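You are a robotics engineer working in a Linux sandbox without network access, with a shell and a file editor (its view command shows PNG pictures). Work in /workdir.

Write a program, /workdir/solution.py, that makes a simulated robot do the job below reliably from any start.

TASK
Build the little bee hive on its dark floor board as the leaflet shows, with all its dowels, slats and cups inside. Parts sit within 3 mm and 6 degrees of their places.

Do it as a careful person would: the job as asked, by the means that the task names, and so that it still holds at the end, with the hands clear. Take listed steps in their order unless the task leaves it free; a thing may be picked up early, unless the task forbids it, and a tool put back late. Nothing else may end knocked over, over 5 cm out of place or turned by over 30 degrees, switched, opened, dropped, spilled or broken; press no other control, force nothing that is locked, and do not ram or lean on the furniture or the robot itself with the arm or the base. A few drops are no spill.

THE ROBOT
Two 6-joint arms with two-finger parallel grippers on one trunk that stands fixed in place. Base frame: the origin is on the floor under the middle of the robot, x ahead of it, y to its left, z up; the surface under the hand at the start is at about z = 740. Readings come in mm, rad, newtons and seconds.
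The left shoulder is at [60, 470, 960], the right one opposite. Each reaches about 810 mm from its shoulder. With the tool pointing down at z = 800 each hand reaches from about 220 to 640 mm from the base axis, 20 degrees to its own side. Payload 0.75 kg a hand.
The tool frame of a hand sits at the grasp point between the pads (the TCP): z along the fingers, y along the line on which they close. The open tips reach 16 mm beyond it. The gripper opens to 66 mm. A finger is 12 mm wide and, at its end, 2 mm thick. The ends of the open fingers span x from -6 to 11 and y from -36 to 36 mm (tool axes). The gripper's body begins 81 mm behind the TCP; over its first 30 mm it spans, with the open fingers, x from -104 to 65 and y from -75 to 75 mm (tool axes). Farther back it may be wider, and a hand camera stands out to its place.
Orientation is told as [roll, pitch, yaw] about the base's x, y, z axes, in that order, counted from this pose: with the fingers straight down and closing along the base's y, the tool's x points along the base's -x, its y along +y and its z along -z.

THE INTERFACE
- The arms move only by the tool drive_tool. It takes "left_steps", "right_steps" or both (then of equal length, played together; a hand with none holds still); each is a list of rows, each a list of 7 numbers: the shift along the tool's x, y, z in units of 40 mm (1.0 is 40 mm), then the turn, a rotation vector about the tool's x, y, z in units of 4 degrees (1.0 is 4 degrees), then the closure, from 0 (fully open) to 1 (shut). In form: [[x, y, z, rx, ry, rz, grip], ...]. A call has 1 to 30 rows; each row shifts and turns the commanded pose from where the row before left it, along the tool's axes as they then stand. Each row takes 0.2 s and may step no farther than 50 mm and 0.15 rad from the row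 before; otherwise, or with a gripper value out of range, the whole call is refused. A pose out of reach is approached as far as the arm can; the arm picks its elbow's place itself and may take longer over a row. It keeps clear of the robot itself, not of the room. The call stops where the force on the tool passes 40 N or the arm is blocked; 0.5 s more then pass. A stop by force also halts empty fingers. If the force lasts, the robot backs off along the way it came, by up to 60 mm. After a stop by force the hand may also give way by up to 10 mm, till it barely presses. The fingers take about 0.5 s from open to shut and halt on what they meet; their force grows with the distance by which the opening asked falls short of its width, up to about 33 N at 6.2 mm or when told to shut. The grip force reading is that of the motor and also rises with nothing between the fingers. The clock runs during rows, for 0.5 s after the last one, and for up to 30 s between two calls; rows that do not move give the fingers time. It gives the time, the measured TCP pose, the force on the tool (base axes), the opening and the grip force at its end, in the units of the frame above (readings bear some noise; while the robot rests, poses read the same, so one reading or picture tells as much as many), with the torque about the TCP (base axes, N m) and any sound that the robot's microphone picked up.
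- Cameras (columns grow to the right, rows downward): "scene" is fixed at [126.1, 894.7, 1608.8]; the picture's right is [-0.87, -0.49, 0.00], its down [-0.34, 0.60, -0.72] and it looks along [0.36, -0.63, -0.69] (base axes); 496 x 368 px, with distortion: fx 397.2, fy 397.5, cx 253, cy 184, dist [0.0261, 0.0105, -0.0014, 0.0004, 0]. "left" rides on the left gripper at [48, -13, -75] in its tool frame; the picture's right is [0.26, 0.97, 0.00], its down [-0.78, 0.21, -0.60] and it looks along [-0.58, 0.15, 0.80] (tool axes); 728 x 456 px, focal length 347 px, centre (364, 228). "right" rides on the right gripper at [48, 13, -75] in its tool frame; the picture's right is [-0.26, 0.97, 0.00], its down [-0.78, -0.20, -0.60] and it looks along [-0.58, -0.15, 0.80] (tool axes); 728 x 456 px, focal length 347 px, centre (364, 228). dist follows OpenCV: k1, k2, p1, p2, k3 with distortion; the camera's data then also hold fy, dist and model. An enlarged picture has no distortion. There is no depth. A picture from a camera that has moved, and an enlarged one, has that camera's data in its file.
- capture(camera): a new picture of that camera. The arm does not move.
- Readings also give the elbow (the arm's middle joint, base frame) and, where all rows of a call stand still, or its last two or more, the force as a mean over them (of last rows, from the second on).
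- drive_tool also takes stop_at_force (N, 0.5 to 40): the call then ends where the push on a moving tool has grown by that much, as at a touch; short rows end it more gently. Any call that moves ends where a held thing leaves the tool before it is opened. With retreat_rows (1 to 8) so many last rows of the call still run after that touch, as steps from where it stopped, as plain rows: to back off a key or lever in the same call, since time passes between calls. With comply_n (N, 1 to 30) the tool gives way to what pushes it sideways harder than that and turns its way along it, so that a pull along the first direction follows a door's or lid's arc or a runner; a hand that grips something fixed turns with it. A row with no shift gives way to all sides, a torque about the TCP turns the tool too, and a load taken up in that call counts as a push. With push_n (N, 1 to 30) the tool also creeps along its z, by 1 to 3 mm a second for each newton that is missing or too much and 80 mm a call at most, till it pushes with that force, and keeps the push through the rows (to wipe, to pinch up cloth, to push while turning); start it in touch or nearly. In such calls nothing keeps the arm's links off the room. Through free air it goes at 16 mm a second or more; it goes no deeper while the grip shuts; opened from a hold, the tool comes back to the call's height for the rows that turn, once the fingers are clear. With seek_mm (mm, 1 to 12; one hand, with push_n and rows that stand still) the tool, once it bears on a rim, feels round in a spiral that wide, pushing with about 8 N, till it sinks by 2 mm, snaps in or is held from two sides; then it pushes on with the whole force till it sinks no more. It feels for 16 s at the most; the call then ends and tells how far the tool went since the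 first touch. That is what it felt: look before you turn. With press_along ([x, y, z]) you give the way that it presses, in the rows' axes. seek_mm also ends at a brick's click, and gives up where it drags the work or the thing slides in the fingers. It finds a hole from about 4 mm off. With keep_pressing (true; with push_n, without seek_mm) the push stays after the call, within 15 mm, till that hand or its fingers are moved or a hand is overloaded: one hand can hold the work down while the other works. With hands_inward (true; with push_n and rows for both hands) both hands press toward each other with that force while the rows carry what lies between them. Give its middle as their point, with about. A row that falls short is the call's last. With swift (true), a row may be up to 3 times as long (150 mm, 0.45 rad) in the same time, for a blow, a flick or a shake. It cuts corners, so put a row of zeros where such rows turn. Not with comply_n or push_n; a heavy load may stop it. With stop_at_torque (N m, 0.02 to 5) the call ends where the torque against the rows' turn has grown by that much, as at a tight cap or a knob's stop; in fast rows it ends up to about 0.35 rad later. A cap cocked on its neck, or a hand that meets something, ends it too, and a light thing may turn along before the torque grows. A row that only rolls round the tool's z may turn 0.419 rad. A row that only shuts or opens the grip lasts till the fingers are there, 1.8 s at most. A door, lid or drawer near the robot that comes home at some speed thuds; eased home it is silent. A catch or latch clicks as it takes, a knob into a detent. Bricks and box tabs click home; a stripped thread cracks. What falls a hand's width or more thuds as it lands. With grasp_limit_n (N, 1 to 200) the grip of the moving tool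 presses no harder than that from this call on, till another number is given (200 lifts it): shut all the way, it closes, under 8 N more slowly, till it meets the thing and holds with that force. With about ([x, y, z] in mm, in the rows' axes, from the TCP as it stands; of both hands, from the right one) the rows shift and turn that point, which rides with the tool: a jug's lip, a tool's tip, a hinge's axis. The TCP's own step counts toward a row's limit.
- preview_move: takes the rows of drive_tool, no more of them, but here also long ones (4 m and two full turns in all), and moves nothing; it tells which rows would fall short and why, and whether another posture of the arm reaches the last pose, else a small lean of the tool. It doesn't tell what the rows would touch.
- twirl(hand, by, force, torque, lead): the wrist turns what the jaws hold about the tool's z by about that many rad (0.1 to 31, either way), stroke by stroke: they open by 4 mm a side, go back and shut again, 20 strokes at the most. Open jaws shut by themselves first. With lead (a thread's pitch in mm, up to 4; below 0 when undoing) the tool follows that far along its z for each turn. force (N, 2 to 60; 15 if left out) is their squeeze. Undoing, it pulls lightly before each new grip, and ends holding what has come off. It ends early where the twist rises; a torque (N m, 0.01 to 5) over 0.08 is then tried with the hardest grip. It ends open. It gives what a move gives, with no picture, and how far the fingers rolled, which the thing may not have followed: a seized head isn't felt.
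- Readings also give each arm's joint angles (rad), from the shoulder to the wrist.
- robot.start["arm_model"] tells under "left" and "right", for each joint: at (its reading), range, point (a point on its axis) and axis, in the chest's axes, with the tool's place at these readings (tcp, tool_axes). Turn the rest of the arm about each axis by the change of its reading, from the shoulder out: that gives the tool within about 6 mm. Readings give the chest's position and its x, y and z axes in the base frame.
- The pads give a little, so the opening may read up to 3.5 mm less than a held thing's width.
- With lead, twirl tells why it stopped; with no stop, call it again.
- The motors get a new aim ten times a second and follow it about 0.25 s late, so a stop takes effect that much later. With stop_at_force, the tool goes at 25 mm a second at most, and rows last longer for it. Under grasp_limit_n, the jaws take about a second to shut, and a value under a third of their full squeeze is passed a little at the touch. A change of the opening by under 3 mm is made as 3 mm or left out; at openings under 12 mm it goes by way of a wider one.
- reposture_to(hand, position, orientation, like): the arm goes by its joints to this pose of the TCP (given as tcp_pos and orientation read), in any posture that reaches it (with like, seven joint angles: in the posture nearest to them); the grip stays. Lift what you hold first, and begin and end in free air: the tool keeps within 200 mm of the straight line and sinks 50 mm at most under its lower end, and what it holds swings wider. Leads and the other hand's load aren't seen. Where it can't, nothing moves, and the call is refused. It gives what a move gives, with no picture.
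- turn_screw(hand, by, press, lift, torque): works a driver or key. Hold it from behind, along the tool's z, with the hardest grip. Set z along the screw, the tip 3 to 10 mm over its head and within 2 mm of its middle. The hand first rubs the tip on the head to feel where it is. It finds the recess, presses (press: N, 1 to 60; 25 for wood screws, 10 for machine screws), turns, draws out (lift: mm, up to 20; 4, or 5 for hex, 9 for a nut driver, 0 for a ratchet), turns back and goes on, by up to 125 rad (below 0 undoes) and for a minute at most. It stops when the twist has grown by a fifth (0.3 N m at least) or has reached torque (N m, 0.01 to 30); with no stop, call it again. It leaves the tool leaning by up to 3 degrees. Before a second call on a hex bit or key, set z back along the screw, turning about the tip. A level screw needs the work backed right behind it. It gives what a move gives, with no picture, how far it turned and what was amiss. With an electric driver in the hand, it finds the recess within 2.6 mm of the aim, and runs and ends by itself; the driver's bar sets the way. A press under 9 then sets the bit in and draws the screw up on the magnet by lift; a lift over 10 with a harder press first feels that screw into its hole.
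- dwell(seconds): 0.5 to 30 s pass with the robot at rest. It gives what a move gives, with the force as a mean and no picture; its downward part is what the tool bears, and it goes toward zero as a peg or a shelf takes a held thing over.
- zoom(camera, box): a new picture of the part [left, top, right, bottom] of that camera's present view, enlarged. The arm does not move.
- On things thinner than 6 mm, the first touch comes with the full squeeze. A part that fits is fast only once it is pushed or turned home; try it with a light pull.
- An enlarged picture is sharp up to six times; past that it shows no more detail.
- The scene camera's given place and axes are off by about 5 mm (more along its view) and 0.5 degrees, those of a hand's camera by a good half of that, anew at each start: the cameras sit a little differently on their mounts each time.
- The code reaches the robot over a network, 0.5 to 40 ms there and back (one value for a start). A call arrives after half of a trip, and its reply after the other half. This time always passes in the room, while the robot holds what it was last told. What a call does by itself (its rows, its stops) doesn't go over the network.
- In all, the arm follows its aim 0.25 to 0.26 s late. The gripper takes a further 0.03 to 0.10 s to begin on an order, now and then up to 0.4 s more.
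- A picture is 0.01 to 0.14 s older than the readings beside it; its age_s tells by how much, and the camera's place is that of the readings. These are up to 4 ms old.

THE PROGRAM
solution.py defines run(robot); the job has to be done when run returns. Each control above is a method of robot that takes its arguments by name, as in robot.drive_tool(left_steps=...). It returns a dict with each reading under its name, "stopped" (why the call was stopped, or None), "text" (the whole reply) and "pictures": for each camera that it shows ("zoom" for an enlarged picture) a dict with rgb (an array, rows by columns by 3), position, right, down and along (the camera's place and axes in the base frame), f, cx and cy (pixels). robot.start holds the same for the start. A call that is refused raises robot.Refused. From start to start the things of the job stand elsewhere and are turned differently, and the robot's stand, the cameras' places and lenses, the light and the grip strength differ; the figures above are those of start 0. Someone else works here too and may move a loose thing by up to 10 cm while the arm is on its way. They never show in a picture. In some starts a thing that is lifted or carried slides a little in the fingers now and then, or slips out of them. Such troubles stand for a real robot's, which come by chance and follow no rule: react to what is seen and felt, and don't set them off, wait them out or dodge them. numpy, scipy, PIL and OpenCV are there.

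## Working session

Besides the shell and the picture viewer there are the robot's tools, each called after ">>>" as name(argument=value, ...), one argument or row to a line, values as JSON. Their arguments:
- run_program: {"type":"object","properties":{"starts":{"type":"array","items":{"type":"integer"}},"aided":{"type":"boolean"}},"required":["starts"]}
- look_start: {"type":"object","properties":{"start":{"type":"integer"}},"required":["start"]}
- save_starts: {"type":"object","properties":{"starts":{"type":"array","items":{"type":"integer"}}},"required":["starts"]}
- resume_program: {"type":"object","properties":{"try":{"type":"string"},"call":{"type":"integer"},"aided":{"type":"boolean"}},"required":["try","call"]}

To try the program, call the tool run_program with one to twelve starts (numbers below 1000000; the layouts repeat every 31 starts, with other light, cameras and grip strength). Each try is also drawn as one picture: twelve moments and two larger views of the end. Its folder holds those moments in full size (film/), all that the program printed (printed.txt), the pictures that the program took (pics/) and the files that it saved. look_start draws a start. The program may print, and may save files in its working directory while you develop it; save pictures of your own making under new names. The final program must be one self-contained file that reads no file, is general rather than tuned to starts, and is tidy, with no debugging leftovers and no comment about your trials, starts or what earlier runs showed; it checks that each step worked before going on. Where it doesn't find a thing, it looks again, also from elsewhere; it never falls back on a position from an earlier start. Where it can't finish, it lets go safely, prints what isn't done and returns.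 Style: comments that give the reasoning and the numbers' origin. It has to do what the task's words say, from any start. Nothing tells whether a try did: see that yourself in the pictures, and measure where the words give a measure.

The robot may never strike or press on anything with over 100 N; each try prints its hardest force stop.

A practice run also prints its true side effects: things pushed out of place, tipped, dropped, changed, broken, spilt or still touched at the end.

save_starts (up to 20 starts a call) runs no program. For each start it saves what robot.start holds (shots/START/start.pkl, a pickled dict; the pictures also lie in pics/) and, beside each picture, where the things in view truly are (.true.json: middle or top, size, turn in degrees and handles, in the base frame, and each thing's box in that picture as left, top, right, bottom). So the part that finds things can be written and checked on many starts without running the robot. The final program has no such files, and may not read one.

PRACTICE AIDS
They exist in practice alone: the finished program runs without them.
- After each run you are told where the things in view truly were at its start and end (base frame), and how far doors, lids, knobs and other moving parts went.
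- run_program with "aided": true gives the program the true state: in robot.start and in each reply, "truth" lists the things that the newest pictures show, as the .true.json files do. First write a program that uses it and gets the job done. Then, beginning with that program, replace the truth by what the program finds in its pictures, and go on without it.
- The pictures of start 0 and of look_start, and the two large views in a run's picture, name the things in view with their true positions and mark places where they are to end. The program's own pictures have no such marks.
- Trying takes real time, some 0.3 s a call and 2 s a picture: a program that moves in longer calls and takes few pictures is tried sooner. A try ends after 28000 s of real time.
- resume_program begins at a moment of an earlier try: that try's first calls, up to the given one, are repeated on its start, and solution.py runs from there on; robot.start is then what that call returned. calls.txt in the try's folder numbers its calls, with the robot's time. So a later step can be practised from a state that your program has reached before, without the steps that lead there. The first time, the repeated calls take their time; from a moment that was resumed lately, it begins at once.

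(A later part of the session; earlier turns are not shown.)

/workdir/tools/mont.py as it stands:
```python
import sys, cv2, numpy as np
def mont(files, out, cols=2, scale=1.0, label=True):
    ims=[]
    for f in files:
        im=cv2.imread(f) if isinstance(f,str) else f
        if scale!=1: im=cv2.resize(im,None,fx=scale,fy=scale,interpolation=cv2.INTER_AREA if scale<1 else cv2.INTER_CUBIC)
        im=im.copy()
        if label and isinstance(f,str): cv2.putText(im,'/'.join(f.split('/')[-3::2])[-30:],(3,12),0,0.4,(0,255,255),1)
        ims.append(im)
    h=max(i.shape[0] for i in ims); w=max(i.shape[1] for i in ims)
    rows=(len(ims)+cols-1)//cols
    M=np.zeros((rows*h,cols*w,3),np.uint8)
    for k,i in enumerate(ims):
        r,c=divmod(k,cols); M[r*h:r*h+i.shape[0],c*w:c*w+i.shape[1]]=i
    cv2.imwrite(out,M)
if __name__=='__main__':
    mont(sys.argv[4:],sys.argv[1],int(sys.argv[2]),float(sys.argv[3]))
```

```bash
cd /workdir; cat src/i_skills.py
```

```text
# ---------------------------------------------------------------------------------------------
# Skills: look, travel, pick up and set down
# ---------------------------------------------------------------------------------------------

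PARKED = (-50, 240, 1080, 0)


class Worker(Bench):
    working = None          # the arm whose turn it is

    def other(self, arm):
        return next(other for other in self.arms.values() if other is not arm)

    def travel(self, arm, T):
        goal = arm.joints_for(T)
        if slack(goal) < -0.01:
            raise Trouble("the %s arm can't reach there" % arm.hand)
        path = [arm.q]
        for q in route(arm, goal, self.relief([arm.held], [self.other(arm)])):
            if np.abs(q - path[-1]).max() > 1e-6:
                path += list(arm.rows_between(path[-1], q, 30 if arm.held else 42))
        arm.fly(path[1:] or path)
        note("travel", arm.hand, len(path), deg6(between(T, arm.tool.T)))

    def park(self, arm):
        if norm(arm.tool.T[:3, 3] - arm.polar(*PARKED)[:3, 3]) > 80:
            self.travel(arm, arm.polar(*PARKED))

    def take_turn(self, arm):
        """Only one arm works at a time; the other waits beside the table."""
        self.working = arm
        self.park(self.other(arm))

    def free_hand(self, arm):
        """Opens the empty hand fully, where there is room for that."""
        self.rise(arm, 6)
        arm.set_grip(FULL_GAP)

    def look_round(self, again=True):
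        """Looks over the whole table with both hands for what is missing; again, from other places."""
        views, aside, z = [], again * self.rng.uniform(5, 20), 1070 - again * self.rng.uniform(20, 50)
        for arm in self.arms.values():
            self.take_turn(arm)
            self.free_hand(arm)
            for k, inward in enumerate((58, 32, 5, -22)):
                for radius, tilt in ((240, -22), (370, -8), (505, 5))[::(-1) ** k]:
                    T = arm.polar(inward - aside, radius + 30 * (k == 0), z, tilt + 8 * (k == 0))
                    if slack(arm.joints_for(T)) > 0 and self.relief().headroom(T[None], hand_cloud(arm), 20) > 20:
                        self.travel(arm, T)
                        views.append(arm.picture())
        for part in self.take_stock(views):
            if self.area is not None and not self.examine(part):
                self.parts.remove(part)
        return views

    def survey(self):
        for arm in self.arms.values():
            self.travel(arm, arm.polar(-22, 240, 1070, -22))
            arm.find_mount()
        views = self.look_round(again=False)
        for _ in range(2):
            if self.missing():
                views += self.look_round()
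        if not self.all("floor"):
            raise Trouble("the floor board can't be found")
        self.find_area(views)

    def in_view(self, view):
        back, shown = inv(view.T), []
        for part in self.parts:
            uv, depth = view.project(apply(back @ part.T, part.shape.points[::7]))
            if (((uv > 0) & (uv < view.size)).all(1) & (depth > 20) & (depth < 450)).any():
                shown.append(part)
        return shown

    def match(self, view, skip=()):
        """Corrects the belief by a view.  Gives, for each part that should show, the share of its
        edges that were found and their number.  Parts that don't fit have no say."""
        shown = self.in_view(view)
        parts, seen = [p for p in shown if p.kind != "leaflet" and p not in skip], {}
        while parts:
            fit = Fit(view, parts, shown)
            seen.update({part: fit.quality(part) for part in parts})
            good = [part for part in parts if seen[part][0] > 0.5 and seen[part][1] > 5]
            if all(seen[part][1] <= 5 for part in parts if part not in good):
                fit.accept()
                break
            parts = good
        picture_note(view, fit if parts else None, seen)
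        return seen

    def look(self, arm, skip=()):
        """Takes a picture and matches it.  A part that plainly isn't there is noted as lost."""
        def share_of(parts, seen):
            shares, counts = np.array([(0.6, 10), *(seen[part] for part in parts if part in seen)]).T
            return shares @ counts / counts.sum()

        view, floor = arm.picture(), self.all("floor")[0]
        hive, standing = [p for p in self.parts if p.built], [p for p in self.parts if p is not arm.held]
        state_note(self, view)
        before = self.belief.save()
        seen = self.match(view, skip)
        # Where little fits, the arm may be farther off than usual, or the hive have been pushed along.
        if doubted := next((parts for parts in (hive, standing) if share_of(parts, seen) < 0.55), None):
            after = self.belief.save()
            self.belief.restore(before)
            self.belief.loosen(arm.tool, spread(2.5, 0.8))
            self.belief.loosen(floor, spread([6, 6, 0], [0, 0, 2.5]) * (doubted is hive))
            again = self.match(view, skip)
            note("  RETRY", doubted is hive, "%.2f %.2f" % (share_of(doubted, seen), share_of(doubted, again)))
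            if share_of(doubted, again) > 0.62:
                seen = again
            else:
                self.belief.restore(after)
        for part, (share, count) in seen.items():
            if part is not arm.held and not part.built and count > 25:
                part.lost = share < (0.55 if part.lost else 0.35)
        floor.lost = share_of(hive, seen) < (0.65 if floor.lost else 0.4)
        return view, seen

    def refit(self, view, part, sigma, about=None):
        """Allows that the part has moved by about sigma, and keeps that only if its edges bear it out."""
        before = self.belief.save()
        self.belief.loosen(part, sigma, about)
        fit = Fit(view, [part], self.in_view(view), 6000)
        share, count = fit.quality()
        note("  refit", part.kind, "%.0f/%d" % (100 * share, count))
        if share > 0.55 and count > 10:
            fit.accept()
            return share
        self.belief.restore(before)
        return 0

    def look_in_hand(self, arm, give):
        """Looks at the held part, which may have given by so many mm, and at what lies round it.
        Where hardly any of it shows, it is taken to be as it was."""
        part, pads = arm.held, arm.tool.T @ shift(z=8)
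        self.belief.loosen(part, give * spread([1, 0.1, 1], [0.3, 2, 0.3]), pads)
        before = part.local  # dev
        view, seen = self.look(arm)
        share, count = seen.get(part, (0, 0))
        if share < 0.6 and not self.refit(view, part, spread([4, 0.3, 4], [1, 8, 1]), pads) and count > 30:
            raise Trouble("the %s isn't in the hand as it was taken" % part.kind)
        note("   slid", deg6(untwist(shift(z=-8) @ part.local @ inv(before) @ shift(z=8))))

    def rise(self, arm, clear=12):
        """Goes straight up till what the hand holds is clear of all that is near, or it could open."""
        cloud = np.vstack([hand_cloud(arm), *(finger_cloud(gap) for gap in (45, FULL_GAP) if not arm.held)])
        up = clear - self.relief([arm.held]).headroom(arm.tool.T[None], cloud, 5)[0]
        if up > 0:
            arm.go(shift(z=up) @ arm.tool.T, 10)

    def go_to_see(self, parts, at, distance, seen_from=()):
        """Takes a hand to where it sees the parts round a point best, and not from where they have
        been seen.  The hand at work is liked better than the one that is parked."""
        eyes = np.reshape([view.T[:3, 3] for view in seen_from] + [[0, 0, 0]], (-1, 3))

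        def stale(camera):
            return 5 * np.exp(-(norm(eyes - camera[:3, 3], axis=1).min() / 140) ** 2)

        for arms in ([self.working], self.arms.values()):
            options = [(cost + stale(T @ arm.camera.local), arm, T)
                       for arm in arms for cost, T in vantages(self, arm, parts, at, distance)]
            if options:
                _, arm, T = min(options, key=lambda option: option[0])
                self.take_turn(arm)
                self.free_hand(arm)
                self.travel(arm, T)
                return arm
        raise Trouble("no hand can get a look at the work")

    def locate(self, part, sign, views, sure=False):
        """Hunts in these views for the part, which is known by sign, as if its place had been forgotten.
        A loose one is sought on the table and on the tops of what stands near.  Tells if it was found."""
        known, before, former = self.parts, self.belief.save(), sign.T
        self.parts = [p for p in known if p is not part and not (p.built and part.built)]
        near = [p for p in self.parts if p.shape.blocks.size and norm((p.T - former)[:2, 3]) < 200]
        levels = {TABLE} | {2 * round(apply(p.T, p.shape.pieces[0])[:, 2].max() / 2) for p in near}
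        for z in [former[2, 3]] if part.built else sorted(levels):
            if found := [p.T for p in self.hunt(sign.kind, views, 1, z, former, not part.built, sure)]:
                break
        self.belief.restore(before)
        self.parts = known
        if found:
            self.lay(part, found[0] @ inv(former) @ part.T)
            part.lost = False
            note("FOUND", part.kind, deg6(between(former, found[0])), found[0][:3, 3], "lean %.1f" % np.degrees(lean_of(part.T)))
        return bool(found)

    def examine(self, part):
        """From afar, grain and shadows can pass for a small part, and how it lies is hard to tell.  So it
        is found once more from close by; tells whether it was."""
        if part.shape.topples and not part.built:
            at, views = part.centre[:3, 3], []
            with contextlib.suppress(Trouble):      # it may lie where no hand gets that close
                for _ in range(2):
                    views.append(self.look(self.go_to_see([part], at, 170, views), [part])[0])
            if not (views and self.locate(part, part, views, sure=True)):
                self.decoys.append(at)
                part.lost = True
        return not part.lost

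    def search(self, part, anew=False):
        """Finds a lost part, or finds any part anew.  The hive is known by its topmost big part."""
        group = [p for p in self.parts if p.built] if part.built else [part]
        sign = max(group, key=lambda p: (p.shape.big, p.T[2, 3]))
        former, views, self.decoys = sign.T, [], []
        for offset in [(0, 0, 0), (0, 0, 0), *ring(130, 0, 5)]:
            try:
                arm = self.go_to_see([], apply(former, sign.shape.middle) + offset, 330, views)
            except Trouble:
                continue
            views.append(self.look(arm)[0])
            if not (part.lost or anew or self.decoys):
                return
            for _ in range(3 * (len(views) > 1)):
                if not self.locate(part, sign, views):
                    break
                if self.examine(part):
                    return
            if len(views) > 1 and not (part.lost or self.decoys):
                return
        if part.built:
            raise Trouble("the hive can't be found")
        self.parts.remove(part)
        self.look_round()

    def take_hold(self, part, leg):
        """Closes the fingers on the part; gives the twist by which they missed the planned grasp."""
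        arm, how = leg.arm, leg.how

        def tool(z=0):
            """So high over the grasp; if the part leans, along the faces that the fingers will bear on."""
            T = part.T @ leg.grasp
            return pose(p=z * (UP - T[2, 1] * T[:3, 1])) @ T

        self.take_turn(arm)
        arm.ask_gap(how.opening)
        clear = np.vstack(pieces_of([part]))[:, 2].max() + 6 - apply(tool(), FINGER[0])[:, 2].min()
        hovers = np.array([tool(clear + up) @ shift(z=-back)        # the best view first
                           for up, back in ((15, 30), (30, 15), (30, 0), (15, 0), (0, 0))])
        self.travel(arm, hovers[np.argmax(np.minimum(slack(arm.joints_for(hovers)), 0.02))])
        view, seen = self.look(arm)
        part.lost = seen.get(part, (0,))[0] < 0.55 and not self.refit(
            view, part, spread([4, 4, 0.3], [0.3, 0.3, 4]), part.centre)
        if any(p.lost for p in self.parts):
            raise Trouble("something isn't where it was")
        arm.go(tool(clear + 12), 20)
        amiss = np.zeros(3)         # a miss tends to repeat, so a new try is aimed off against it
        for attempt in range(4):
            for _ in range(3):
                arm.approach(tool(clear))
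                off = between(tool(clear), arm.tool.T)
                note(" near", deg6(off))
                if norm(off[:2]) < 2.5:
                    break
            arm.fly(arm.line(tool(clear), pose(p=-amiss) @ tool(), 7), onward=True)
            if attempt == 0:
                self.look(arm)
            off = between(tool(), arm.tool.T)
            note(" down", deg6(off), arm.force)
            if part.lost:
                raise Trouble("the %s isn't between the fingers" % part.kind)
            if norm(off[:2]) < 2.5 and abs(off[2]) < 2.2:
                break
            amiss = np.clip(amiss + 0.7 * off[:3], -3, 3) * (off[2] < 6)        # unless it stood on something
            arm.go(tool(clear))
        else:
            raise Trouble("the fingers don't get down round the %s" % part.kind)
        off = untwist(inv(arm.tool.T) @ tool())
        arm.set_grip(0)
        note(" gap", arm.gap, deg6(between(tool(), arm.tool.T)))
        if abs(arm.gap - how.width + 1) > 3:
            part.lost = True
            raise Trouble("the fingers missed the %s" % part.kind)
        return off

    def pick(self, part, leg):
        arm, off = leg.arm, self.take_hold(part, leg)
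        self.belief.put(part, arm.tool, twist(off * [1, 0, 1, 0, 1, 0]) @ inv(leg.grasp), spread(0, 0))
        self.belief.loosen(part, spread([0.5, 0.3, 0.7], [0.6, 0.5, 0.6]), arm.tool.T @ shift(z=8))
        arm.held, arm.how = part, leg.how
        arm.go(shift(z=30) @ arm.tool.T, 10)
        self.look_in_hand(arm, 0.8)

    def release(self, arm, opening):
        """Eases the arm where it stands, so that it doesn't spring when the fingers open.  It does so
        slowly and keeps 1.5 N on, or the part could be jerked out of its place."""
        arm.held, arm.way = None, 0 * arm.way
        arm.follow([arm.q], -1.5 * UP, stride=4)
        arm.set_grip(opening)
        self.rise(arm)

    def let_go(self, arm, parent):
        self.belief.attach(arm.held, parent)
        self.release(arm, arm.how.opening)

    def shake(self):
        """Pushing may have moved the hive on the table, and each box on its dowels."""
        for part in self.parts:
            if part.built and part.shape.big:
                self.belief.loosen(part, spread([1, 1, 0], [0, 0, 0.4]) * (1 if part.kind == "floor" else 0.6))

    def set_down(self, arm, end):
        """Puts the held part on the table."""
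        part = arm.held

        def tool(z):
            return shift(z=z) @ end @ inv(part.local)

        self.travel(arm, tool(25))
        self.look_in_hand(arm, 0.4)
        arm.approach(tool(4))
        arm.follow(arm.line(tool(4), tool(0), 2), -3 * UP, onward=True)
        note(" set", deg6(between(end, part.T)), arm.force)
        self.let_go(arm, None)
        self.lay(part, moved(end, between(end, part.T) * [1, 1, 0, 0, 0, 1]))
```

```bash
cd /workdir; cat src/j_job.py
```

```text
# ---------------------------------------------------------------------------------------------
# The job
# ---------------------------------------------------------------------------------------------

class Seat:
    """How a kind of part goes into its place, which is depth mm below the rim.

    The hand can't be aimed as finely as most parts fit.  So the part comes down off centre and
    leaning (degrees: its +x and its +y side are lower), with its low edge surely inside, and is
    swept across till that edge catches.  A move is x, y, the lowest corner's height over the rim
    and a turn in degrees; the first free ones are made without pressing, which in free air would
    pull the soft arm 2 to 3 mm aside.  Each way can be mirrored in x and y.  The part is looked at
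    from over, starts within so many mm of its aim, and is let go let_go mm above its place.  With
    stir, one that still stands on the rim is led round in circles.
    """

    def __init__(self, depth, moves, lean=(0, 0), mirrors=((1, 1),), free=0, over=None, let_go=0, within=2.2,
                 stir=False):
        self.depth, self.free, self.let_go, self.within, self.stir = depth, free, let_go, within, stir
        self.over = over or (0, 0, depth + 20)
        self.ways = [(turn(1, rad(lean[0] * x)) @ turn(0, rad(-lean[1] * y)), np.multiply(moves, (x, y, 1, rad(x * y))))
                     for x, y in mirrors]


CORNERS = list(itertools.product((1, -1), repeat=2))
DOWEL_DEPTH = 13.3
PUSH, FRICTION = 3.5, 0.7       # how hard a part is pressed down, and what it then takes to drag it along
# The dowels' chamfers find their holes from 2 mm off, so dowels and boxes go straight down.
BOX, DOWEL = (Seat(depth, [(0, 0, -4, 0)], free=1, within=1.4, stir=True) for depth in (30 - DOWEL_DEPTH, DOWEL_DEPTH))
SEATS = dict(
    nest=BOX, brood=BOX, honey=BOX, dowel=DOWEL,
    # The plate is laid against the wall first.  It drops the last 17 mm: no finger fits behind it.
    plate=Seat(26, [(-4, -4, 3, 0), (3.5, -4, 3, 0), (3.5, -4, 0, 0), (3, 4, -1, 0), (2, 1, -2, 0)], (-3, 4),
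               CORNERS[:2], free=2, over=(-12, 0, 46), let_go=17),
    # A slat's low end finds its notch, then the notch's end; then the high end is swung into its own.
    slat=Seat(9, [(-4.5, -4.5, 0, 0), (-4.5, 2, -2, 1.2), (3.5, 0, -4, 1.4), (2, 2.5, -5, -1.4), (1, 1, -5, -0.3)],
              (2, 10), CORNERS),
    cup=Seat(7, [(-2.2, -2.2, 0, 0), (2.5, 2.5, -1, 0), (1, 1, -2, 0)], (5, 5), CORNERS, over=(0, 0, 52), stir=True),
    lid=Seat(LID_PLUG, [(-4, -4, 0, 0), (3.5, -3, -2, 0), (2, 4, -3, 0), (1, 1, -3, 0)], (1.4, 1.4), CORNERS),
    bung=Seat(14, [(-2, -2, 0, 0), (2.5, 2.5, -1, 0), (1, 1, -2, 0)], (5, 5), CORNERS, within=1.8, stir=True))


def dowels(box, height):
    return [("dowel", box, (x, y, height - DOWEL_DEPTH)) for x, y in HOLES[::-1]]


STACK = ("floor", "nest", "brood", "honey", "lid")
STEPS = [*dowels("floor", FLOOR_H), ("nest", "floor", (0, 0, FLOOR_H)), ("plate", "nest", (-83, 0, 4)),
         *[("slat", "nest", (0, y, NEST_H - 9)) for y in NOTCHES], *dowels("nest", NEST_H),
         ("brood", "nest", (0, 0, NEST_H)), *dowels("brood", BROOD_H), ("honey", "brood", (0, 0, BROOD_H)),
         *[("cup", "honey", (x, y, HONEY_FLOOR - 7)) for x, y in CUP_SEATS],
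         ("lid", "honey", (0, 0, HONEY_H - LID_PLUG)), ("bung", "lid", (0, 0, LID_TOP - 14.5))]


class Fitting:
    """Puts the part that an arm holds into its place, which is local on the parent."""

    def __init__(self, worker, arm, parent, local):
        self.worker, self.arm, self.part, self.parent, self.local = worker, arm, arm.held, parent, local
        self.seat, self.floor, self.belief = SEATS[self.part.kind], worker.all("floor")[0], worker.belief
        cloud = self.part.shape.cloud
        self.foot = cloud[cloud[:, 2] < 4] * [1, 1, 0] @ local[:3, :3].T       # in the parent's axes
        self.spin = pose(local[:3, :3])

    def place(self):
        return self.parent.T @ pose(p=self.local[:3, 3])

    def tool(self, x=0, y=0, z=0, yaw=0, lean=np.eye(4)):
        return self.place() @ upright(x, y, z, yaw) @ lean @ self.spin @ inv(self.part.local)

    def now(self):
        """The part's pose against its place."""
        return inv(self.place()) @ self.part.T @ inv(self.spin)

    def height(self):
        return apply(self.now(), self.foot)[:, 2].max()

    def press(self, poses, push=-PUSH * UP):
        self.arm.follow(np.vstack([self.arm.line(a, b, 2) for a, b in zip(poses, poses[1:])]), push, onward=True)

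    def sweep(self, start, way):
        """Makes the moves of a way.  All but the last, which eases off, also pull against the friction."""
        poses, across = [start, *self.poses(way)], way[1][:, :2]
        steps = np.diff(across, axis=0, prepend=across[:1]) @ self.place()[:3, :2].T
        pulls = FRICTION * steps / np.maximum(norm(steps, axis=1, keepdims=True), 1)
        pulls[-1] = 0
        for k, pull in enumerate(pulls):
            self.press(poses[k:k + 2], PUSH * (pull - UP) * (k >= self.seat.free))
            fitting_note(self, "  move")
        return poses[-1]

    def poses(self, way, above=0):
        lean, moves = way
        rim = self.seat.depth - apply(lean, self.foot)[:, 2].min()
        return [self.tool(x, y, rim + z + above, yaw, lean) for x, y, z, yaw in moves]

    def ways(self):
        """The ways that the arm can take, those with the most room first.  Sweeping toward the robot is
        liked better: the pressing arm gives that way, and a box dragged there can be pushed back."""
        arm, relief, rated = self.arm, self.worker.relief([self.part]), []
        for way in self.seat.ways:
            T = np.array(self.poses(way) + self.poses(way, 15)[:1])
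            room = min(relief.headroom(T, finger_cloud(arm.gap), 2).min(), relief.headroom(T, BODY_CLOUD, 6).min())
            rating = min(slack(arm.joints_for(T)).min(), 0.2) + min(room, 5) / 50
            if room > -4:
                rated.append((rating + 0.06 * (way[1][0, 0] > 0), way))
        rated.sort(key=lambda entry: -entry[0])
        note(" ways", np.array([r for r, _ in rated]) * 100)
        if not rated:
            raise Trouble("the %s has turned in the fingers, and the hand has no room" % self.part.kind)
        return [way for rating, way in rated if rating > min(0.1, rated[0][0] - 0.05)]

    def attempt(self, way):
        arm, seat = self.arm, self.seat
        arm.go(self.poses(way, 15)[0])
        for k in range(5):
            arm.approach(self.poses(way, 3)[0])
            if k == 0:
                self.worker.look_in_hand(arm, 0.2)
            start, corners = self.poses(way, 3)[0], self.foot @ self.spin[:3, :3]
            fitting_note(self, "rim", start)
            miss = apply(self.part.T, corners) - apply(start @ self.part.local, corners)
            if norm(miss[:, :2], axis=1).max() < seat.within:
                break
        swept, inside = self.sweep(start, way), self.tool(z=max(seat.depth - 3, seat.let_go))
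        fitting_note(self, "swept")
        self.press([swept, inside])
        fitting_note(self, "in")
        for r in (2.5, 4, 5.5) if seat.stir else ():
            if self.now()[2, 3] > seat.depth - 2.5:
                self.press([inside, *(self.tool(*p) for p in ring(r, seat.depth - 1, 8)[[*range(8), 0]]), inside])
                fitting_note(self, "stirred")
        if self.now()[2, 3] < seat.depth - 1.5:
            self.press([inside, self.tool(z=seat.let_go)])
        self.worker.shake()
        self.worker.look_in_hand(arm, 1.0)
        fitting_note(self, "home")
        return self.height() < seat.let_go + min((seat.depth - seat.let_go) / 2, 5) and norm(self.now()[:2, 3]) < 3.5

    def centre(self):
        """A box has some play on its dowels, which mustn't add up from level to level: it is nudged
        till it stands square over the floor board."""
        aim, last = np.zeros(3), self.tool()
        for _ in range(8):
            T = inv(self.floor.T) @ self.part.T @ inv(self.spin)
            off = np.r_[T[:2, 3], yaw_of(T)]
            note(" centre", off * [1, 1, 57.3], "aim", aim * [1, 1, 57.3])
            if norm(off * [1, 1, 70]) < 1:
                break
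            aim = np.clip(aim - 0.7 * off, [-3, -3, -0.03], [3, 3, 0.03])
            self.press([last, last := self.tool(*aim[:2], 0, aim[2])], 0)

    def check(self):
        """Looks at the part after letting go, in doubt from other sides too; tells whether it sits.  A picture
        tells little along its rays, so it is the height that counts: the rim guides the rest.  Each view
        has its say by the number of edge points that fit the seated part better than one astray."""
        part, worker, views, support = self.part, self.worker, [], 0
        size = np.ptp(part.shape.points, axis=0)
        play = spread([0.8, 0.8, 0.3], [0.15, 0.15, 0.5] if size.max() > 100 else 1.5)
        self.local, self.spin = self.local @ inv(self.spin), np.eye(4)      # it looks the same without that turn
        for k in range(3):
            self.belief.put(part, self.parent, self.local, spread(0, 0))
            arm = worker.go_to_see([part], apply(part.T, (0, 0, size[2] / 2)), max(150, 1.5 * size.max()), views)
            views.append(worker.look(arm, [part])[0])
            before, count = self.belief.save(), worker.expected(part, views[-1])
            free = worker.refit(views[-1], part, spread([1.5, 1.5, 3 + self.seat.let_go / 2], 3))
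            fitting_note(self, "as left %.2f" % free)
            astray, left = self.height() > 2.5 or norm(self.now()[:2, 3]) > 4.5, self.belief.save()
            self.belief.restore(before)
            seated = worker.refit(views[-1], part, play)
            support += count * (max(seated, free * (not astray), 0.3) - max(free * astray - 0.03, 0.55))
            fitting_note(self, "as seated %.2f support %.0f" % (seated, support))
            sits = support > (0 if k else 4)
            if not (sits and seated):
                self.belief.restore(left)
            if sits or k and support < -20:
                break
        part.lost = not (sits or free)
        return sits

    def run(self):
        arm, seat = self.arm, self.seat
        self.worker.travel(arm, self.tool(*seat.over))
        self.worker.look_in_hand(arm, 0.4)
        if self.floor.lost:
            raise Trouble("the hive isn't where it was")
        for k in range(5):
            ways = self.ways()
            if self.attempt(ways[k % len(ways)]):
                if seat is BOX:
                    self.centre()
                self.worker.let_go(arm, self.parent)
                return self.check()
            arm.go(shift(z=seat.depth + 12 - self.now()[2, 3]) @ arm.tool.T, 8)
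        raise Trouble("the %s doesn't go in" % self.part.kind)


class Builder(Worker):
    def choose(self, kind, goal, lift):
        """Of like parts, the one that is easy to take now and would be hard to get at later."""
        rounds = itertools.count()
        while not (loose := [part for part in self.all(kind) if not part.built]):
            if next(rounds) == 3:
                raise Impasse("no %s can be found" % kind)
            self.look_round()
        hive = apply(self.all("floor")[0].T, grid(-80, 80, -80, 80, 0, 140, 1000))

        def cost(part):
            try:
                now = plan_leg(self, part, goal, lift, 1).cost
            except Trouble:
                now = 100
            later = Relief([hive, *pieces_of(other for other in self.parts if other is not part)])
            later = Stances(list(self.arms.values()), HANDLING[kind], part.T[None], later).cost.min()
            return now - min(later, 25) * (kind == "dowel")

        return min(loose, key=cost) if len(loose) > 1 else loose[0]

    def put_aside(self, arm):
        """Stands the held part on the nearest free spot that suits the grasp as it now is.  If it has
        turned too far in the fingers for that, it is let down leaning, and drops the last bit."""
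        part, how, turns, relief = arm.held, arm.how, HANDLING[arm.held.kind].turns, self.relief([arm.held])
        spots, tight = (x[:100000 // len(turns)] for x in free_spots(self, part, relief))
        spots, tight = (spots[:, None] @ turns).reshape(-1, 4, 4), np.repeat(tight, len(turns))
        tight = tight + norm(spots[:, :3, 3] - part.T[:3, 3], axis=1) / 200
        for stance in (np.eye(4), pose(rot(2, -yaw_of(part.T)) @ part.T[:3, :3])):
            tips = apply(stance @ inv(part.local), how.fingers) - 1.5 * UP
            low = np.vstack([tips, apply(stance, part.shape.cloud)])[:, 2].min()
            ends = spots @ shift(z=-low) @ stance
            cost = awkwardness(arm, how.fingers, ends @ inv(part.local), relief, 30) + tight
            if np.isfinite(cost).any():
                self.set_down(arm, ends[np.argmin(cost)])
                return
        raise Trouble("there is no room to set the %s down" % part.kind)

    def recover(self):
        """After trouble: gets the hand empty and clear, and makes sure how the part then stands."""
        arm = self.working
        if arm.held and arm.gap < arm.how.width - 4:        # it has slipped out
            self.belief.put(arm.held, None, self.relief([arm.held]).settle(arm.held.T, arm.held.shape), spread(0, 0))
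            arm.held.lost, arm.held = True, None
        if not arm.held and arm.grip == 1:
            self.release(arm, arm.gap + 14)
        self.rise(arm)
        if part := arm.held:
            self.put_aside(arm)
            self.search(part, anew=True)

    def persist(self, work, tries):
        """Does a piece of work till it says that it is done; it is told how often it has gone wrong."""
        setbacks, trouble = 0, None
        for _ in range(tries):
            try:
                if trouble:
                    self.recover()
                    trouble = None
                for lost in [part for part in self.parts if part.lost]:
                    self.search(lost)
                if work(setbacks):
                    return
            except Impasse:
                raise
            except Trouble as error:
                note("TROUBLE", error)
                setbacks, trouble = setbacks + 1, error
        raise trouble or Trouble("it didn't come right in %d tries" % tries)

    def stand_up(self, chance):
        """Does one leg toward standing a toppled part up; tells whether there was one to do.  A part that
        no hand can get at has to wait: the things round it may yet be taken away."""
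        for part in self.parts:
            plans = [plan_righting(self, part, how, chance) for how in RIGHTING[part.kind]] if part.toppled else []
            if any(plans):
                leg, T = min(filter(None, plans), key=lambda plan: plan[0].cost)
                note("LEG", part.kind, leg.arm.hand, "Righting", "cost %.0f lean %.0f > %.0f" % (leg.cost, *np.degrees([lean_of(T), lean_of(leg.end)])), "tilts", -np.degrees(np.arcsin([(T @ leg.grasp)[2, 0], (leg.end @ leg.grasp)[2, 0]])), T[:3, 3], leg.end[:3, 3])
                self.lay(part, T)
                self.pick(part, leg)
                self.set_down(leg.arm, leg.end)
                self.examine(part)
                return True
        return False

    def put_in(self, kind, base, at):
        parent, seat, part = self.all(base)[0], SEATS[kind], None

        def move(setbacks):
            nonlocal part
            goal, lift = parent.T @ shift(*at) @ shift(z=seat.let_go), seat.over[2] - seat.let_go
            if part not in self.parts or part.toppled:
                part = self.choose(kind, goal, lift)
            if self.stand_up(setbacks):
                return False
            leg = plan_leg(self, part, goal, lift, chance=setbacks)
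            note("LEG", kind, leg.arm.hand, leg.final, "tilt %.0f" % np.degrees(np.arcsin(-leg.grasp[2, 0])), part.T[:3, 3], leg.end[:3, 3])
            local = shift(z=-seat.let_go) @ inv(parent.T) @ leg.end
            self.pick(part, leg)
            save_note(self, "picked", (part, leg, parent, local))
            if leg.final:
                part.built = Fitting(self, leg.arm, parent, local).run()
            else:
                self.set_down(leg.arm, leg.end)
            return part.built

        self.persist(move, 18)

    def nudge(self, boxes, floor, arm, touch, way):
        """Pushes the first box along.  The hand is aimed at where the box should be, and presses a little
        harder each time, since the arm is softer than the box's friction.  It stops 1.4 mm early: the
        fingertips stand out 0.9 mm more than their corners tell, and the joints break free in jerks."""
        def tool(ahead):
            return pose(p=ahead * along) @ boxes[0].T @ touch

        along = boxes[0].T[:3, :2] @ way[:2]
        self.take_turn(arm)
        arm.ask_gap(0)
        self.travel(arm, tool(-30))
        self.look(arm)
        arm.go(tool(-12))
        self.look(arm)
        if floor.lost:
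            raise Trouble("the hive isn't where it was")
        lack = max(lacking(boxes, floor, way), 0)
        note(" start", *misfits(boxes, floor), "lack %.1f" % lack)
        arm.follow(arm.line(arm.tool.T, tool(0), 3))
        for force in np.arange(1.5, 18, 0.4):       # the whole stack slides at about 14 N
            arm.follow(arm.joints_for(tool(lack)[None]), force * along, onward=True)
            note("  push %.1f" % force, deg6(between(tool(0), arm.tool.T)), "F", arm.force)
            if between(tool(lack), arm.tool.T)[:3] @ along > -1.4:
                break
        x, y, spin = lack * way
        boxes[0].local = boxes[0].local @ upright(x, y, 0, spin / LEVER)
        self.belief.loosen(boxes[0], spread([0.7, 0.7, 0], [0, 0, 0.5]))
        arm.go(tool(-30), 10)

    def inspect(self, floor, boxes):
        """Looks at the stack twice with each hand: what one side's pictures get amiss, the other's undo."""
        self.shake()
        for hand in (self.working, self.other(self.working)):
            self.working, views = hand, []
            for _ in range(2):
                arm = self.go_to_see([floor, *boxes[:3]], (floor.T + boxes[-1].T)[:3, 3] / 2, 330, views)
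                views.append(self.look(arm)[0])
        note("MISFIT", *misfits(boxes, floor))
        if floor.lost:
            raise Trouble("the hive isn't where it was")

    def square_up(self):
        """Each box has about 2 mm of play on its dowels, and fitting the later parts pushes it about.
        So the lowest box that is off is nudged back, till all stand square over the floor board:
        within half the 3 mm allowed, since what lies in a box has a play of its own."""
        floor, *boxes = [part for kind in STACK for part in self.all(kind) if part.built]
        rounds = itertools.count()

        def improve(_):
            self.inspect(floor, boxes)
            for k, misfit in enumerate(misfits(boxes, floor)):
                if norm(misfit) > 1.5 and (plan := plan_nudge(self, boxes[k:], floor)) and next(rounds) < 7:
                    self.nudge(boxes[k:], floor, *plan)
                    return False
            return True

        self.persist(improve, 12)
        return {box.kind: norm(misfit[:2]) for box, misfit in zip(boxes, misfits(boxes, floor))}

    def finish(self):
        """Leaves both hands empty and clear of the work."""
        def withdraw(_):
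            self.recover()
            for arm in (self.working, self.other(self.working)):
                self.park(arm)
            return True

        for part in self.parts:
            part.lost = False
        self.persist(withdraw, 3)


def run(robot):
    builder, steps = Builder(robot), list(STEPS)
    try:
        builder.survey()
        checkpoint_note(builder, steps)
        while steps:
            if steps[0][0] in ("brood", "lid"):     # the small parts have just pushed their box about
                builder.square_up()
            builder.put_in(*steps[0])
            del steps[0]
            checkpoint_note(builder, steps)
        astray = [kind for kind, off in builder.square_up().items() if off > 3]
        print("Not done: bringing the %s within 3 mm." % " and ".join(astray) if astray else "The hive is built.")
    except Exception as trouble:                    # whatever it was, the hands still have to be cleared
        note("FAILED", __import__("traceback").format_exc())
        left = ["%s on the %s" % step[:2] for step in steps] + ["squaring up the stack"]
        print("Stopped, as %s.  Not done: %s." % (trouble, ", ".join(left)))
    try:
        builder.finish()
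    except Exception as trouble:
        note("FAILED", __import__("traceback").format_exc())
        print("Not done: clearing the hands away, as %s." % trouble)
```

```bash
cd /workdir; cat tools/job_dev.py; cat tools/dev.py | head -150; cat tools/build.py; cat tools/notes.py | head -120
```

```text
import sys; sys.path.insert(0,'/workdir/tools')
from dev import *
import traceback
def run(robot):
    try:
        hv.run(setup(robot))
    except Exception:
        note(traceback.format_exc())
import sys,os,time,json,pickle
os.environ.setdefault('OMP_NUM_THREADS','1'); sys.path.insert(0,'/workdir/tools')
import numpy as np, cv2
from hive import *
import hive as hv
from mont import mont
np.set_printoptions(precision=2,suppress=True,linewidth=190)
KIND={'nest box':'nest','brood box':'brood','honey box':'honey','hive lid':'lid','hive dowel':'dowel','entrance plate':'plate','bamboo slat':'slat','feeder cup':'cup','vent bung':'bung','hive floor':'floor','slat rest':'rest','dowel block':'tray'}
def tpose(t):
    k=KIND.get(t['name']); c=t['centre']
    P=upright(c[0],c[1],t['foot_top_z'][0],rad(t['yaw']+90))
    return k,P@shift({'nest':5,'plate':7.5,'floor':7.5}.get(k,0))
def truth(s):
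    T={}
    for c in ['scene','left','right']:
        for t in json.load(open(f'/workdir/shots/{s%31}/pics/000_{c}.true.json'))['things']: T[(t['name'],tuple(t['centre']))]=t
    return [x for x in map(tpose,T.values()) if x[0]]
def deg6(x): return np.r_[x[:3],np.degrees(x[3:])]
def draw(fit,scale=1,im=None):
    view=fit.view
    if im is None:
        im=view.rgb[:,:,::-1].copy(); im[view.robot>0]=im[view.robot>0]*.7+np.array([50,0,0])
        if scale!=1: im=cv2.resize(im,None,fx=scale,fy=scale,interpolation=cv2.INTER_CUBIC)
    for e in fit.edges:
        for (u,v),h in zip(e.uv,e.hits()):
            cv2.circle(im,(int(((u+.5)*scale-.5)*16),int(((v+.5)*scale-.5)*16)),14,(0,255,0) if h>.4 else (255,0,255),-1,cv2.LINE_AA,4)
    return im
class Rec:
    """records all replies"""
    def __init__(s,robot): s.r=robot; s.start=robot.start; s.Refused=robot.Refused; s.log=[]
    def __getattr__(s,n):
        def f(**k):
            r=getattr(s.r,n)(**k); s.log.append((n,k,r)); return r
        return f
class Play:
    def __init__(s,start,log): s.start=start; s.log=list(log); s.Refused=RuntimeError
    def __getattr__(s,n):
        def f(**k):
            m,_,r=s.log.pop(0); assert m==n,(m,n); return r
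        return f
def startno(): return int(os.getcwd().split('start')[-1].split('_')[0])
np.set_printoptions(precision=1,suppress=True,linewidth=190,floatmode='fixed')
class Count:
    """counts calls; logs stops, sounds and the truth"""
    def __init__(s,robot): s.r=robot; s.start=robot.start; s.Refused=robot.Refused; s.known={}; s.limit=1e9
    def __getattr__(s,n):
        if n.startswith('__'): raise AttributeError(n)
        def f(**k):
            if hv.CALLS[0]>s.limit: raise RuntimeError('too many calls')
            r=getattr(s.r,n)(**k); hv.CALLS[0]+=1; hv.CALLS[1]=r.get('clock',hv.CALLS[1])
            extra=[l for l in r['text'].split('\n') if l.strip() and l.split(':')[0] not in s.start and not l.startswith(('left_','right_','chest','clock'))]
            if n not in('capture','zoom') and (r['stopped'] or 'out of reach' in r['text'] or any('sound' in l or 'hear' in l or 'thud' in l or 'click' in l for l in extra) or n!='drive_tool' or 'push_n' in k): note('   REPLY',r['stopped'],' | '.join(extra)[:400])
            pickle.dump((hv.CALLS[0],n,k,{a:({c:{x:y for x,y in p.items() if x!='rgb'} for c,p in b.items()} if a=='pictures' else b) for a,b in r.items() if a not in('text','truth')}),open('replies.pkl','ab'))
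            if n=='capture' and r.get('truth'): pickle.dump((hv.CALLS[0],r['truth']),open('truth.pkl','ab'))
            return r
        return f
def setup(robot):
    hv.LOG=open('log.txt','w'); os.makedirs('see',exist_ok=True); os.makedirs('ck',exist_ok=True); hv.PICS='see'; hv.SAVE[0]=checkpoint; return Count(robot)
def bind(w,R):
    w.robot=R
    for a in w.arms.values(): a.robot=R
class Slim(pickle.Pickler):
    def persistent_id(s,o):
        if isinstance(o,Shape):
            for k,v in SHAPES.items():
                if v is o: return k
class Fat(pickle.Unpickler):
    def persistent_load(s,k): return SHAPES[k]
def checkpoint(w,tag='',extra=None):
    R=w.robot; bind(w,None)
    if tag is None: smooth=extra.smooth; extra.smooth=None
    with open('ck/%s%04d.pkl'%('v' if tag is None else '',hv.CALLS[0]),'wb') as f: Slim(f).dump((w,hv.CALLS,extra))
    bind(w,R)
    if tag is None: extra.smooth=smooth
    else: note('CHECKPOINT',tag,'t=%.0f cpu=%.0f'%(hv.CALLS[1],time.process_time()))
def resume(R,path):
    w,c,extra=Fat(open(path,'rb')).load(); hv.CALLS[:]=c; bind(w,R)
    if isinstance(extra,View): extra.smooth=cv2.GaussianBlur(extra.rgb.astype(np.float32),(0,0),0.8)
    return w,extra
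def unpickle(path):
    out=[]
    with open(path,'rb') as f:
        while True:
            try: out.append(pickle.load(f))
            except EOFError: return out
import glob,sys
src=''.join(open(f).read() for f in sorted(glob.glob('/workdir/src/[a-z]_*.py')))
open('/workdir/tools/hive.py','w').write(src+open('/workdir/tools/notes.py').read())

import pickle
LOG=None; PICS=None; CALLS=[0,0.]; TAG=['']; MOVES=[]; SAVE=[None]
np.set_printoptions(precision=1,suppress=True,linewidth=190,floatmode='fixed')
def deg6(x): return np.r_[x[:3],np.degrees(x[3:])]
def note(*a):
    if LOG: print('%d'%CALLS[0],*a,file=LOG,flush=True)
def move_note(arm,path,aims,pushes,onward):
    if LOG: pickle.dump(dict(call=CALLS[0],hand=arm.hand,path=np.array(path),aims=np.array(aims),push=pushes,onward=onward,q=arm.q,way=arm.way,learnt=arm.lag.x.copy(),load=arm.how.kg if arm.held else 0,at=apply(arm.held.local,(0,0,20)) if arm.held else None,force=arm.force),open('moves.pkl','ab'))
def save_note(w,tag,extra=None):
    if SAVE[0]: SAVE[0](w,tag,extra)
def fitting_note(f,tag,T=None):
    off=untwist(f.now() if T is None else f.now()@inv(inv(f.place())@T@f.part.local@inv(f.spin)))
    note(' '+tag,deg6(off),'F',f.arm.force,'h %.1f'%f.height())
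def state_note(w,view):
    import sys
    f=sys._getframe(2)
    if f.f_code.co_name=='look_in_hand': f=f.f_back
    TAG[0]=f.f_code.co_name
    if SAVE[0]: SAVE[0](w,None,view)
def picture_note(view,fit,seen):
    note('  see',TAG[0],' '.join('%s%.0f/%d'%(p.kind[:2],100*q,n) for p,(q,n) in seen.items() if n>5))
    if PICS:
        im=view.rgb[:,:,::-1].copy()
        for e in fit.edges if fit else ():
            for (u,v),h in zip(e.uv,e.hits()): cv2.circle(im,(int(u*16),int(v*16)),14,(0,255,0) if h>.4 else (255,0,255),-1,cv2.LINE_AA,4)
        cv2.putText(im,'%d %s'%(CALLS[0],TAG[0]),(4,450),0,.6,(0,255,255),2); cv2.imwrite('%s/%04d.jpg'%(PICS,CALLS[0]),im,[cv2.IMWRITE_JPEG_QUALITY,88])
def checkpoint_note(w,tasks):
    k=len(STEPS)-1-len(tasks)
    if k<0: note('PARTS',' '.join(p.kind for p in w.parts))
    save_note(w,'survey' if k<0 else 'step %d'%k)
    if hasattr(w.robot,'limit'): w.robot.limit=CALLS[0]+500
```

```bash
cd /workdir; ls runs/042_start316 runs/042_start314; cat runs/042_start314/printed.txt; cat runs/042_start316/printed.txt; nproc; free -g; cat tools/dry.py
```

```text
runs/042_start314:
calls.txt
film
film.png
pics
printed.txt
solution.py

runs/042_start316:
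calls.txt
film
film.png
pics
printed.txt
solution.py
Stopped, as no hand can bring the honey to its place.  Not done: honey on the brood, cup on the honey, cup on the honey, lid on the honey, bung on the lid, squaring up the stack.
Stopped, as the honey isn't in the hand as it was taken.  Not done: honey on the brood, cup on the honey, cup on the honey, lid on the honey, bung on the lid, squaring up the stack.
Not done: clearing the hands away, as the honey isn't in the hand as it was taken.
2
               total        used        free      shared  buff/cache   available
Mem:               3           0           3           0           0           3
Swap:              0           0           0
"""dry run on a perfect robot without pictures"""
import sys,traceback; sys.path.insert(0,'/workdir/tools')
from dev import *
st,log=pickle.load(open('/workdir/runs/013_start0/survey.pkl','rb'))
class R: start=st; Refused=RuntimeError
def drive(self,aims,*a,**k):
    self.q=self.wanted; self.suppose(self.q); hv.CALLS[0]+=1; hv.CALLS[1]+=len(aims)*.2+.5
def set_grip(self,gap,**k): self.gap=gap or self.expect
Arm.drive=drive; Arm.set_grip=set_grip
class Dry(Builder):
    def look(self,arm,tag='',skip=()): hv.CALLS[0]+=1; return None,{p:(.9,99) for p in self.parts}
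    def refit(self,*a): return .9
    def expected(self,*a): return 99
    def __init__(s,r): super().__init__(r); Arm.fly=lambda a,path,onward=False,stride=0:a.follow(path)
    def recover(self): raise Exception('recover '+str(LAST[0]))
    def pick(self,part,leg):
        leg.arm.expect=HANDLING[part.kind].width-1; leg.arm.gap=HANDLING[part.kind].opening
        self.txt+=leg.arm.hand[0].upper()+'%.0f'%np.degrees(np.arcsin(-leg.grasp[2,0])); super().pick(part,leg)
LAST=[None]; n0=hv.note
def nt(*a):
    if a[0]=='TROUBLE': LAST[0]=str(a[1])+' '+' '.join(l.split(',')[1]+l.split(',')[2] for l in traceback.format_exc().split('\n') if 'File' in l)
    n0(*a)
hv.note=nt
if __name__=='__main__':
  for s in map(int,sys.argv[1:]):
    if len(sys.argv)==2: hv.LOG=open('/tmp/dry.txt','w'); hv.move_note=lambda *a:None
    b=Dry(R()); t=time.time(); hv.CALLS[:]=0,0; b.txt=''
    L,b.area=pickle.load(open(f'/workdir/shots/layout{s}.pkl','rb'))
    for k,T in L: b.parts.append(Part(b.belief,k,None,T,spread(1,1)))
    b.home=b.all("floor")[0].T[:3,3]
    for a in b.arms.values():
        a.q=a.joints_for(a.polar(*PARKED)); a.suppose(a.q); a.open_view=v=View(st['pictures'][a.hand],a); b.working=a
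        for piece in fingers(66): v.paint_robot(apply(inv(a.camera.local),piece),v.f/110)
    try:
        for step in STEPS: b.txt+=' '+step[0][:2]; b.put_in(*step)
    except Exception as e: b.txt+=' '+str(e)+('' if 'recover' in str(e) else traceback.format_exc())
    print(s,'%.0fs'%(time.time()-t),hv.CALLS[0],'%.0f'%hv.CALLS[1],b.txt,flush=True)
```

```bash
cd /workdir; python3 tools/build.py; cp tools/job_dev.py solution.py; grep -H FOUND runs/0[23]*/log.txt runs/04*/log.txt 2>/dev/null | grep -v 039_ | awk '{print}' | cut -c1-170 | head -70
```

```text
runs/020_start14/log.txt:509 FOUND cup [ 58.3 -63.1  -0.1  -0.0  -0.0  33.9]
runs/020_start17/log.txt:76 FOUND nest [-19.2  64.3   0.1   0.0   0.2  -1.4]
runs/020_start31/log.txt:490 FOUND cup [ -9.2 -70.6   0.0   0.1   0.0  42.4]
runs/020_start9/log.txt:138 FOUND cup [ 14.9 -97.1   0.0   0.0  -0.0 157.8]
runs/020_start9/log.txt:157 FOUND bung [-15.9   0.9   0.1  -0.0  -0.0 107.4]
runs/020_start9/log.txt:236 FOUND honey [-20.3  -0.2  -0.0   0.0   0.0  -0.2]
runs/027_start32/log.txt:328 FOUND brood [50.5 67.1  0.0 -0.0  0.1 -0.2]
runs/027_start37/log.txt:370 FOUND brood [ 68.3 -17.6  -0.1  -0.1   0.0  -1.4]
runs/027_start37/log.txt:591 FOUND lid [  22.5   39.9   -0.0    0.0   -0.0 -173.4]
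runs/027_start40/log.txt:339 FOUND slat [ -2.0   1.6  -0.0  -0.0   0.0 178.1]
runs/027_start49/log.txt:381 FOUND brood [-14.6 -29.6  -0.1  -0.0   0.0   7.6]
runs/027_start49/log.txt:574 FOUND cup [-25.3  91.7   0.0   0.0   0.0 -33.3]
runs/029_start35/log.txt:617 FOUND cup [   1.7    0.4    0.0    0.0    0.0 -125.3]
runs/029_start35/log.txt:698 FOUND cup [ 0.9  1.3  0.0 -0.0  0.0 56.8]
runs/029_start35/log.txt:783 FOUND cup [-1.6 -0.3  0.0  0.0  0.0 89.9]
runs/029_start35/log.txt:1054 FOUND bung [  0.5  -1.9  -0.0  -0.0  -0.0 123.0]
runs/029_start41/log.txt:294 FOUND slat [  8.6 -57.0   0.1   0.0  -0.0   0.4]
runs/029_start41/log.txt:312 FOUND slat [-17.8 -13.3  -0.0  -0.0  -0.0 161.3]
runs/029_start45/log.txt:645 FOUND cup [  -0.7    0.7    0.0   -0.0   -0.0 -133.3]
runs/029_start45/log.txt:728 FOUND cup [-0.4  1.0  0.0 -0.0  0.0 46.3]
runs/029_start50/log.txt:497 FOUND cup [ 72.1  34.5   0.0  -0.0  -0.0 155.6]
runs/029_start65/log.txt:660 FOUND cup [   2.1   -3.0    0.0   -0.0   -0.0 -146.5]
runs/029_start65/log.txt:747 FOUND cup [ -2.1  -1.1   0.0  -0.0  -0.0 -98.4]
runs/029_start65/log.txt:834 FOUND cup [-1.6 -1.1  0.0 -0.0  0.0  3.5]
runs/029_start65/log.txt:910 FOUND cup [ -0.6   0.6   0.0  -0.0   0.0 146.8]
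runs/029_start65/log.txt:999 FOUND cup [ -1.1  -0.9   0.0  -0.0  -0.0 -74.1]
runs/029_start78/log.txt:171 FOUND nest [ 3.7  2.7  0.0  0.0  0.0 89.2]
runs/029_start78/log.txt:266 FOUND nest [  1.4  -0.3   0.0  -0.1  -0.0 -89.7]
runs/029_start78/log.txt:807 FOUND cup [-14.4  75.5  -0.0  -0.0  -0.0  95.6]
runs/029_start78/log.txt:963 FOUND lid [-0.1  0.2 -0.0  0.0 -0.1  0.3]
runs/030_start65/log.txt:636 FOUND cup [ -0.9  -1.2   0.0  -0.0   0.0 154.1]
runs/030_start65/log.txt:675 FOUND cup [-1.3 -2.5  0.0 -0.0 -0.0 62.1]
runs/030_start65/log.txt:713 FOUND cup [ -0.6  -1.1   0.0  -0.0  -0.0 -35.8]
runs/030_start65/log.txt:762 FOUND cup [-0.2 -0.1  0.0 -0.0 -0.0  1.4]
runs/030_start65/log.txt:890 FOUND cup [ -1.2  -2.2   0.0  -0.0   0.0 -55.3]
runs/030_start65/log.txt:932 FOUND cup [ -1.6  -1.5   0.0  -0.0   0.0 -85.3]
runs/031_start45/log.txt:793 FOUND cup [-0.7 -0.0  0.0 -0.0  0.0 40.2]
runs/032_start35/log.txt:770 FOUND cup [  -0.8   -0.3    0.0    0.0   -0.0 -136.5]
runs/033_start35/log.txt:223 FOUND slat [   0.1    1.0    0.1    0.0   -0.0 -179.9] [581.2 159.4 740.0] lean 0.0
runs/033_start36/log.txt:79 FOUND nest [-15.1  47.3   0.1  -0.1   0.1   8.1] [527.9 358.3 740.0] lean 0.1
runs/033_start45/log.txt:599 FOUND cup [ 1.3 78.4 -0.0  0.0 -0.0 35.1] [368.8  67.9 740.0] lean 0.0
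runs/036_start20/log.txt:541 FOUND cup [-11.4  75.1  -0.1  -0.0  -0.0 131.7] [307.4  38.9 740.0] lean 0.0
runs/036_start21/log.txt:190 FOUND bung [-7.8 55.8 -0.2 -0.0  0.0 19.2] [391.6 217.6 740.0] lean 0.0
runs/036_start23/log.txt:427 FOUND brood [-17.5 -51.0   0.0  -0.2   0.1  -0.5] [478.9 499.8 740.0] lean 0.1
runs/036_start24/log.txt:342 FOUND slat [  0.1   0.2  -0.0   0.0   0.0 180.0] [319.6 180.6 740.0] lean 0.0
runs/036_start25/log.txt:421 FOUND brood [-0.6 -0.4 -0.0  0.0  0.0 -0.0] [508.8 224.8 740.0] lean 0.1
runs/036_start25/log.txt:624 FOUND brood [ 0.8 -4.0  4.4 -4.9 -0.3  2.0] [495.9   9.4 832.5] lean 1.7
runs/036_start25/log.txt:696 FOUND brood [-0.4  0.5  0.0  0.1  0.0 -0.1] [570.7 212.3 739.9] lean 0.0
runs/036_start27/log.txt:849 FOUND lid [-41.7 -31.1   0.2  -0.2   0.4 176.8] [ 649.8 -396.4  740.0] lean 0.1
runs/037_start0/log.txt:96 FOUND dowel [   0.9    0.6    5.0 -112.2   66.9  -89.0] [341.7 537.9 745.0] lean 90.0
runs/037_start0/log.txt:120 FOUND dowel [-0.2  1.4  0.2 -1.6 -0.0 -0.1] [341.9 547.3 745.0] lean 90.0
runs/037_start0/log.txt:144 FOUND dowel [   0.0    1.5    0.1   -0.1    0.3 -114.1] [415.1 561.7 740.0] lean 0.0
runs/037_start0/log.txt:168 FOUND cup [  3.7  27.3  14.0 -89.2 -12.9 -10.3] [ 465.5 -268.9  754.0] lean 90.0
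runs/037_start0/log.txt:191 FOUND cup [ 0.8  0.6 -1.1 -0.5 -0.1 -0.4] [ 466.4 -281.1  754.0] lean 90.0
runs/037_start0/log.txt:215 FOUND cup [  0.4  -0.6  -0.0  -0.1   0.1 -81.8] [ 464.0 -270.6  740.1] lean 0.1
runs/037_start0/log.txt:240 FOUND bung [ 37.0 -60.8  12.0 -87.3 -66.0 -97.5] [333.1 450.9 752.0] lean 91.3
runs/037_start3/log.txt:94 FOUND dowel [ 11.5  11.4   5.0 -84.0 -86.8 -70.4] [328.8 288.2 745.0] lean 89.9
runs/037_start3/log.txt:119 FOUND dowel [ -0.0  -0.1  -0.0   0.0   0.0 112.3] [319.9 251.3 740.0] lean 0.0
runs/037_start3/log.txt:143 FOUND cup [-53.2  70.0  26.0  -2.2 179.9  -0.1] [ 363.3 -319.6  766.0] lean 179.9
runs/037_start3/log.txt:167 FOUND cup [  0.7 -26.5  -1.0  -6.1  -0.3 179.8] [ 374.1 -376.4  754.1] lean 90.0
runs/037_start3/log.txt:175 FOUND cup [ -18.6  120.0   -0.1   -0.0    0.0 -138.4] [ 355.5 -256.4  754.0] lean 90.0
runs/037_start3/log.txt:199 FOUND cup [   0.5   -0.2    0.1   -0.2   -0.3 -121.4] [ 393.2 -295.1  740.2] lean 0.1
runs/037_start3/log.txt:225 FOUND bung [  17.5 -219.3   56.1   48.3  -75.4  -16.6] [430.6 364.1 796.1] lean 89.2
runs/037_start3/log.txt:235 FOUND bung [ 11.8 222.7 -30.1 117.1  29.5 117.8] [442.4 586.9 766.0] lean 179.9
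runs/037_start3/log.txt:359 FOUND bung [-0.2  0.5 -0.4 -0.8  0.5 -0.9] [426.1 569.2 751.9] lean 90.0
runs/037_start3/log.txt:382 FOUND bung [ -0.5   0.5  -0.1   0.2   0.3 -73.9] [414.6 583.9 740.0] lean 0.1
runs/037_start3/log.txt:404 FOUND dowel [ -8.3 -21.1   5.0 -98.7  56.3  47.1] [406.9 467.1 745.0] lean 90.0
runs/037_start3/log.txt:426 FOUND dowel [ -15.9   25.4    0.2   -0.3    0.4 -179.1] [406.5 500.1 745.0] lean 90.0
runs/037_start3/log.txt:459 FOUND dowel [-0.2 -0.2  0.4 -0.8 -0.4 -0.9] [372.7 522.5 745.0] lean 90.0
runs/037_start3/log.txt:486 FOUND dowel [ 0.2  0.5  0.0  0.2 -0.1 59.0] [438.3 536.4 740.1] lean 0.0
```

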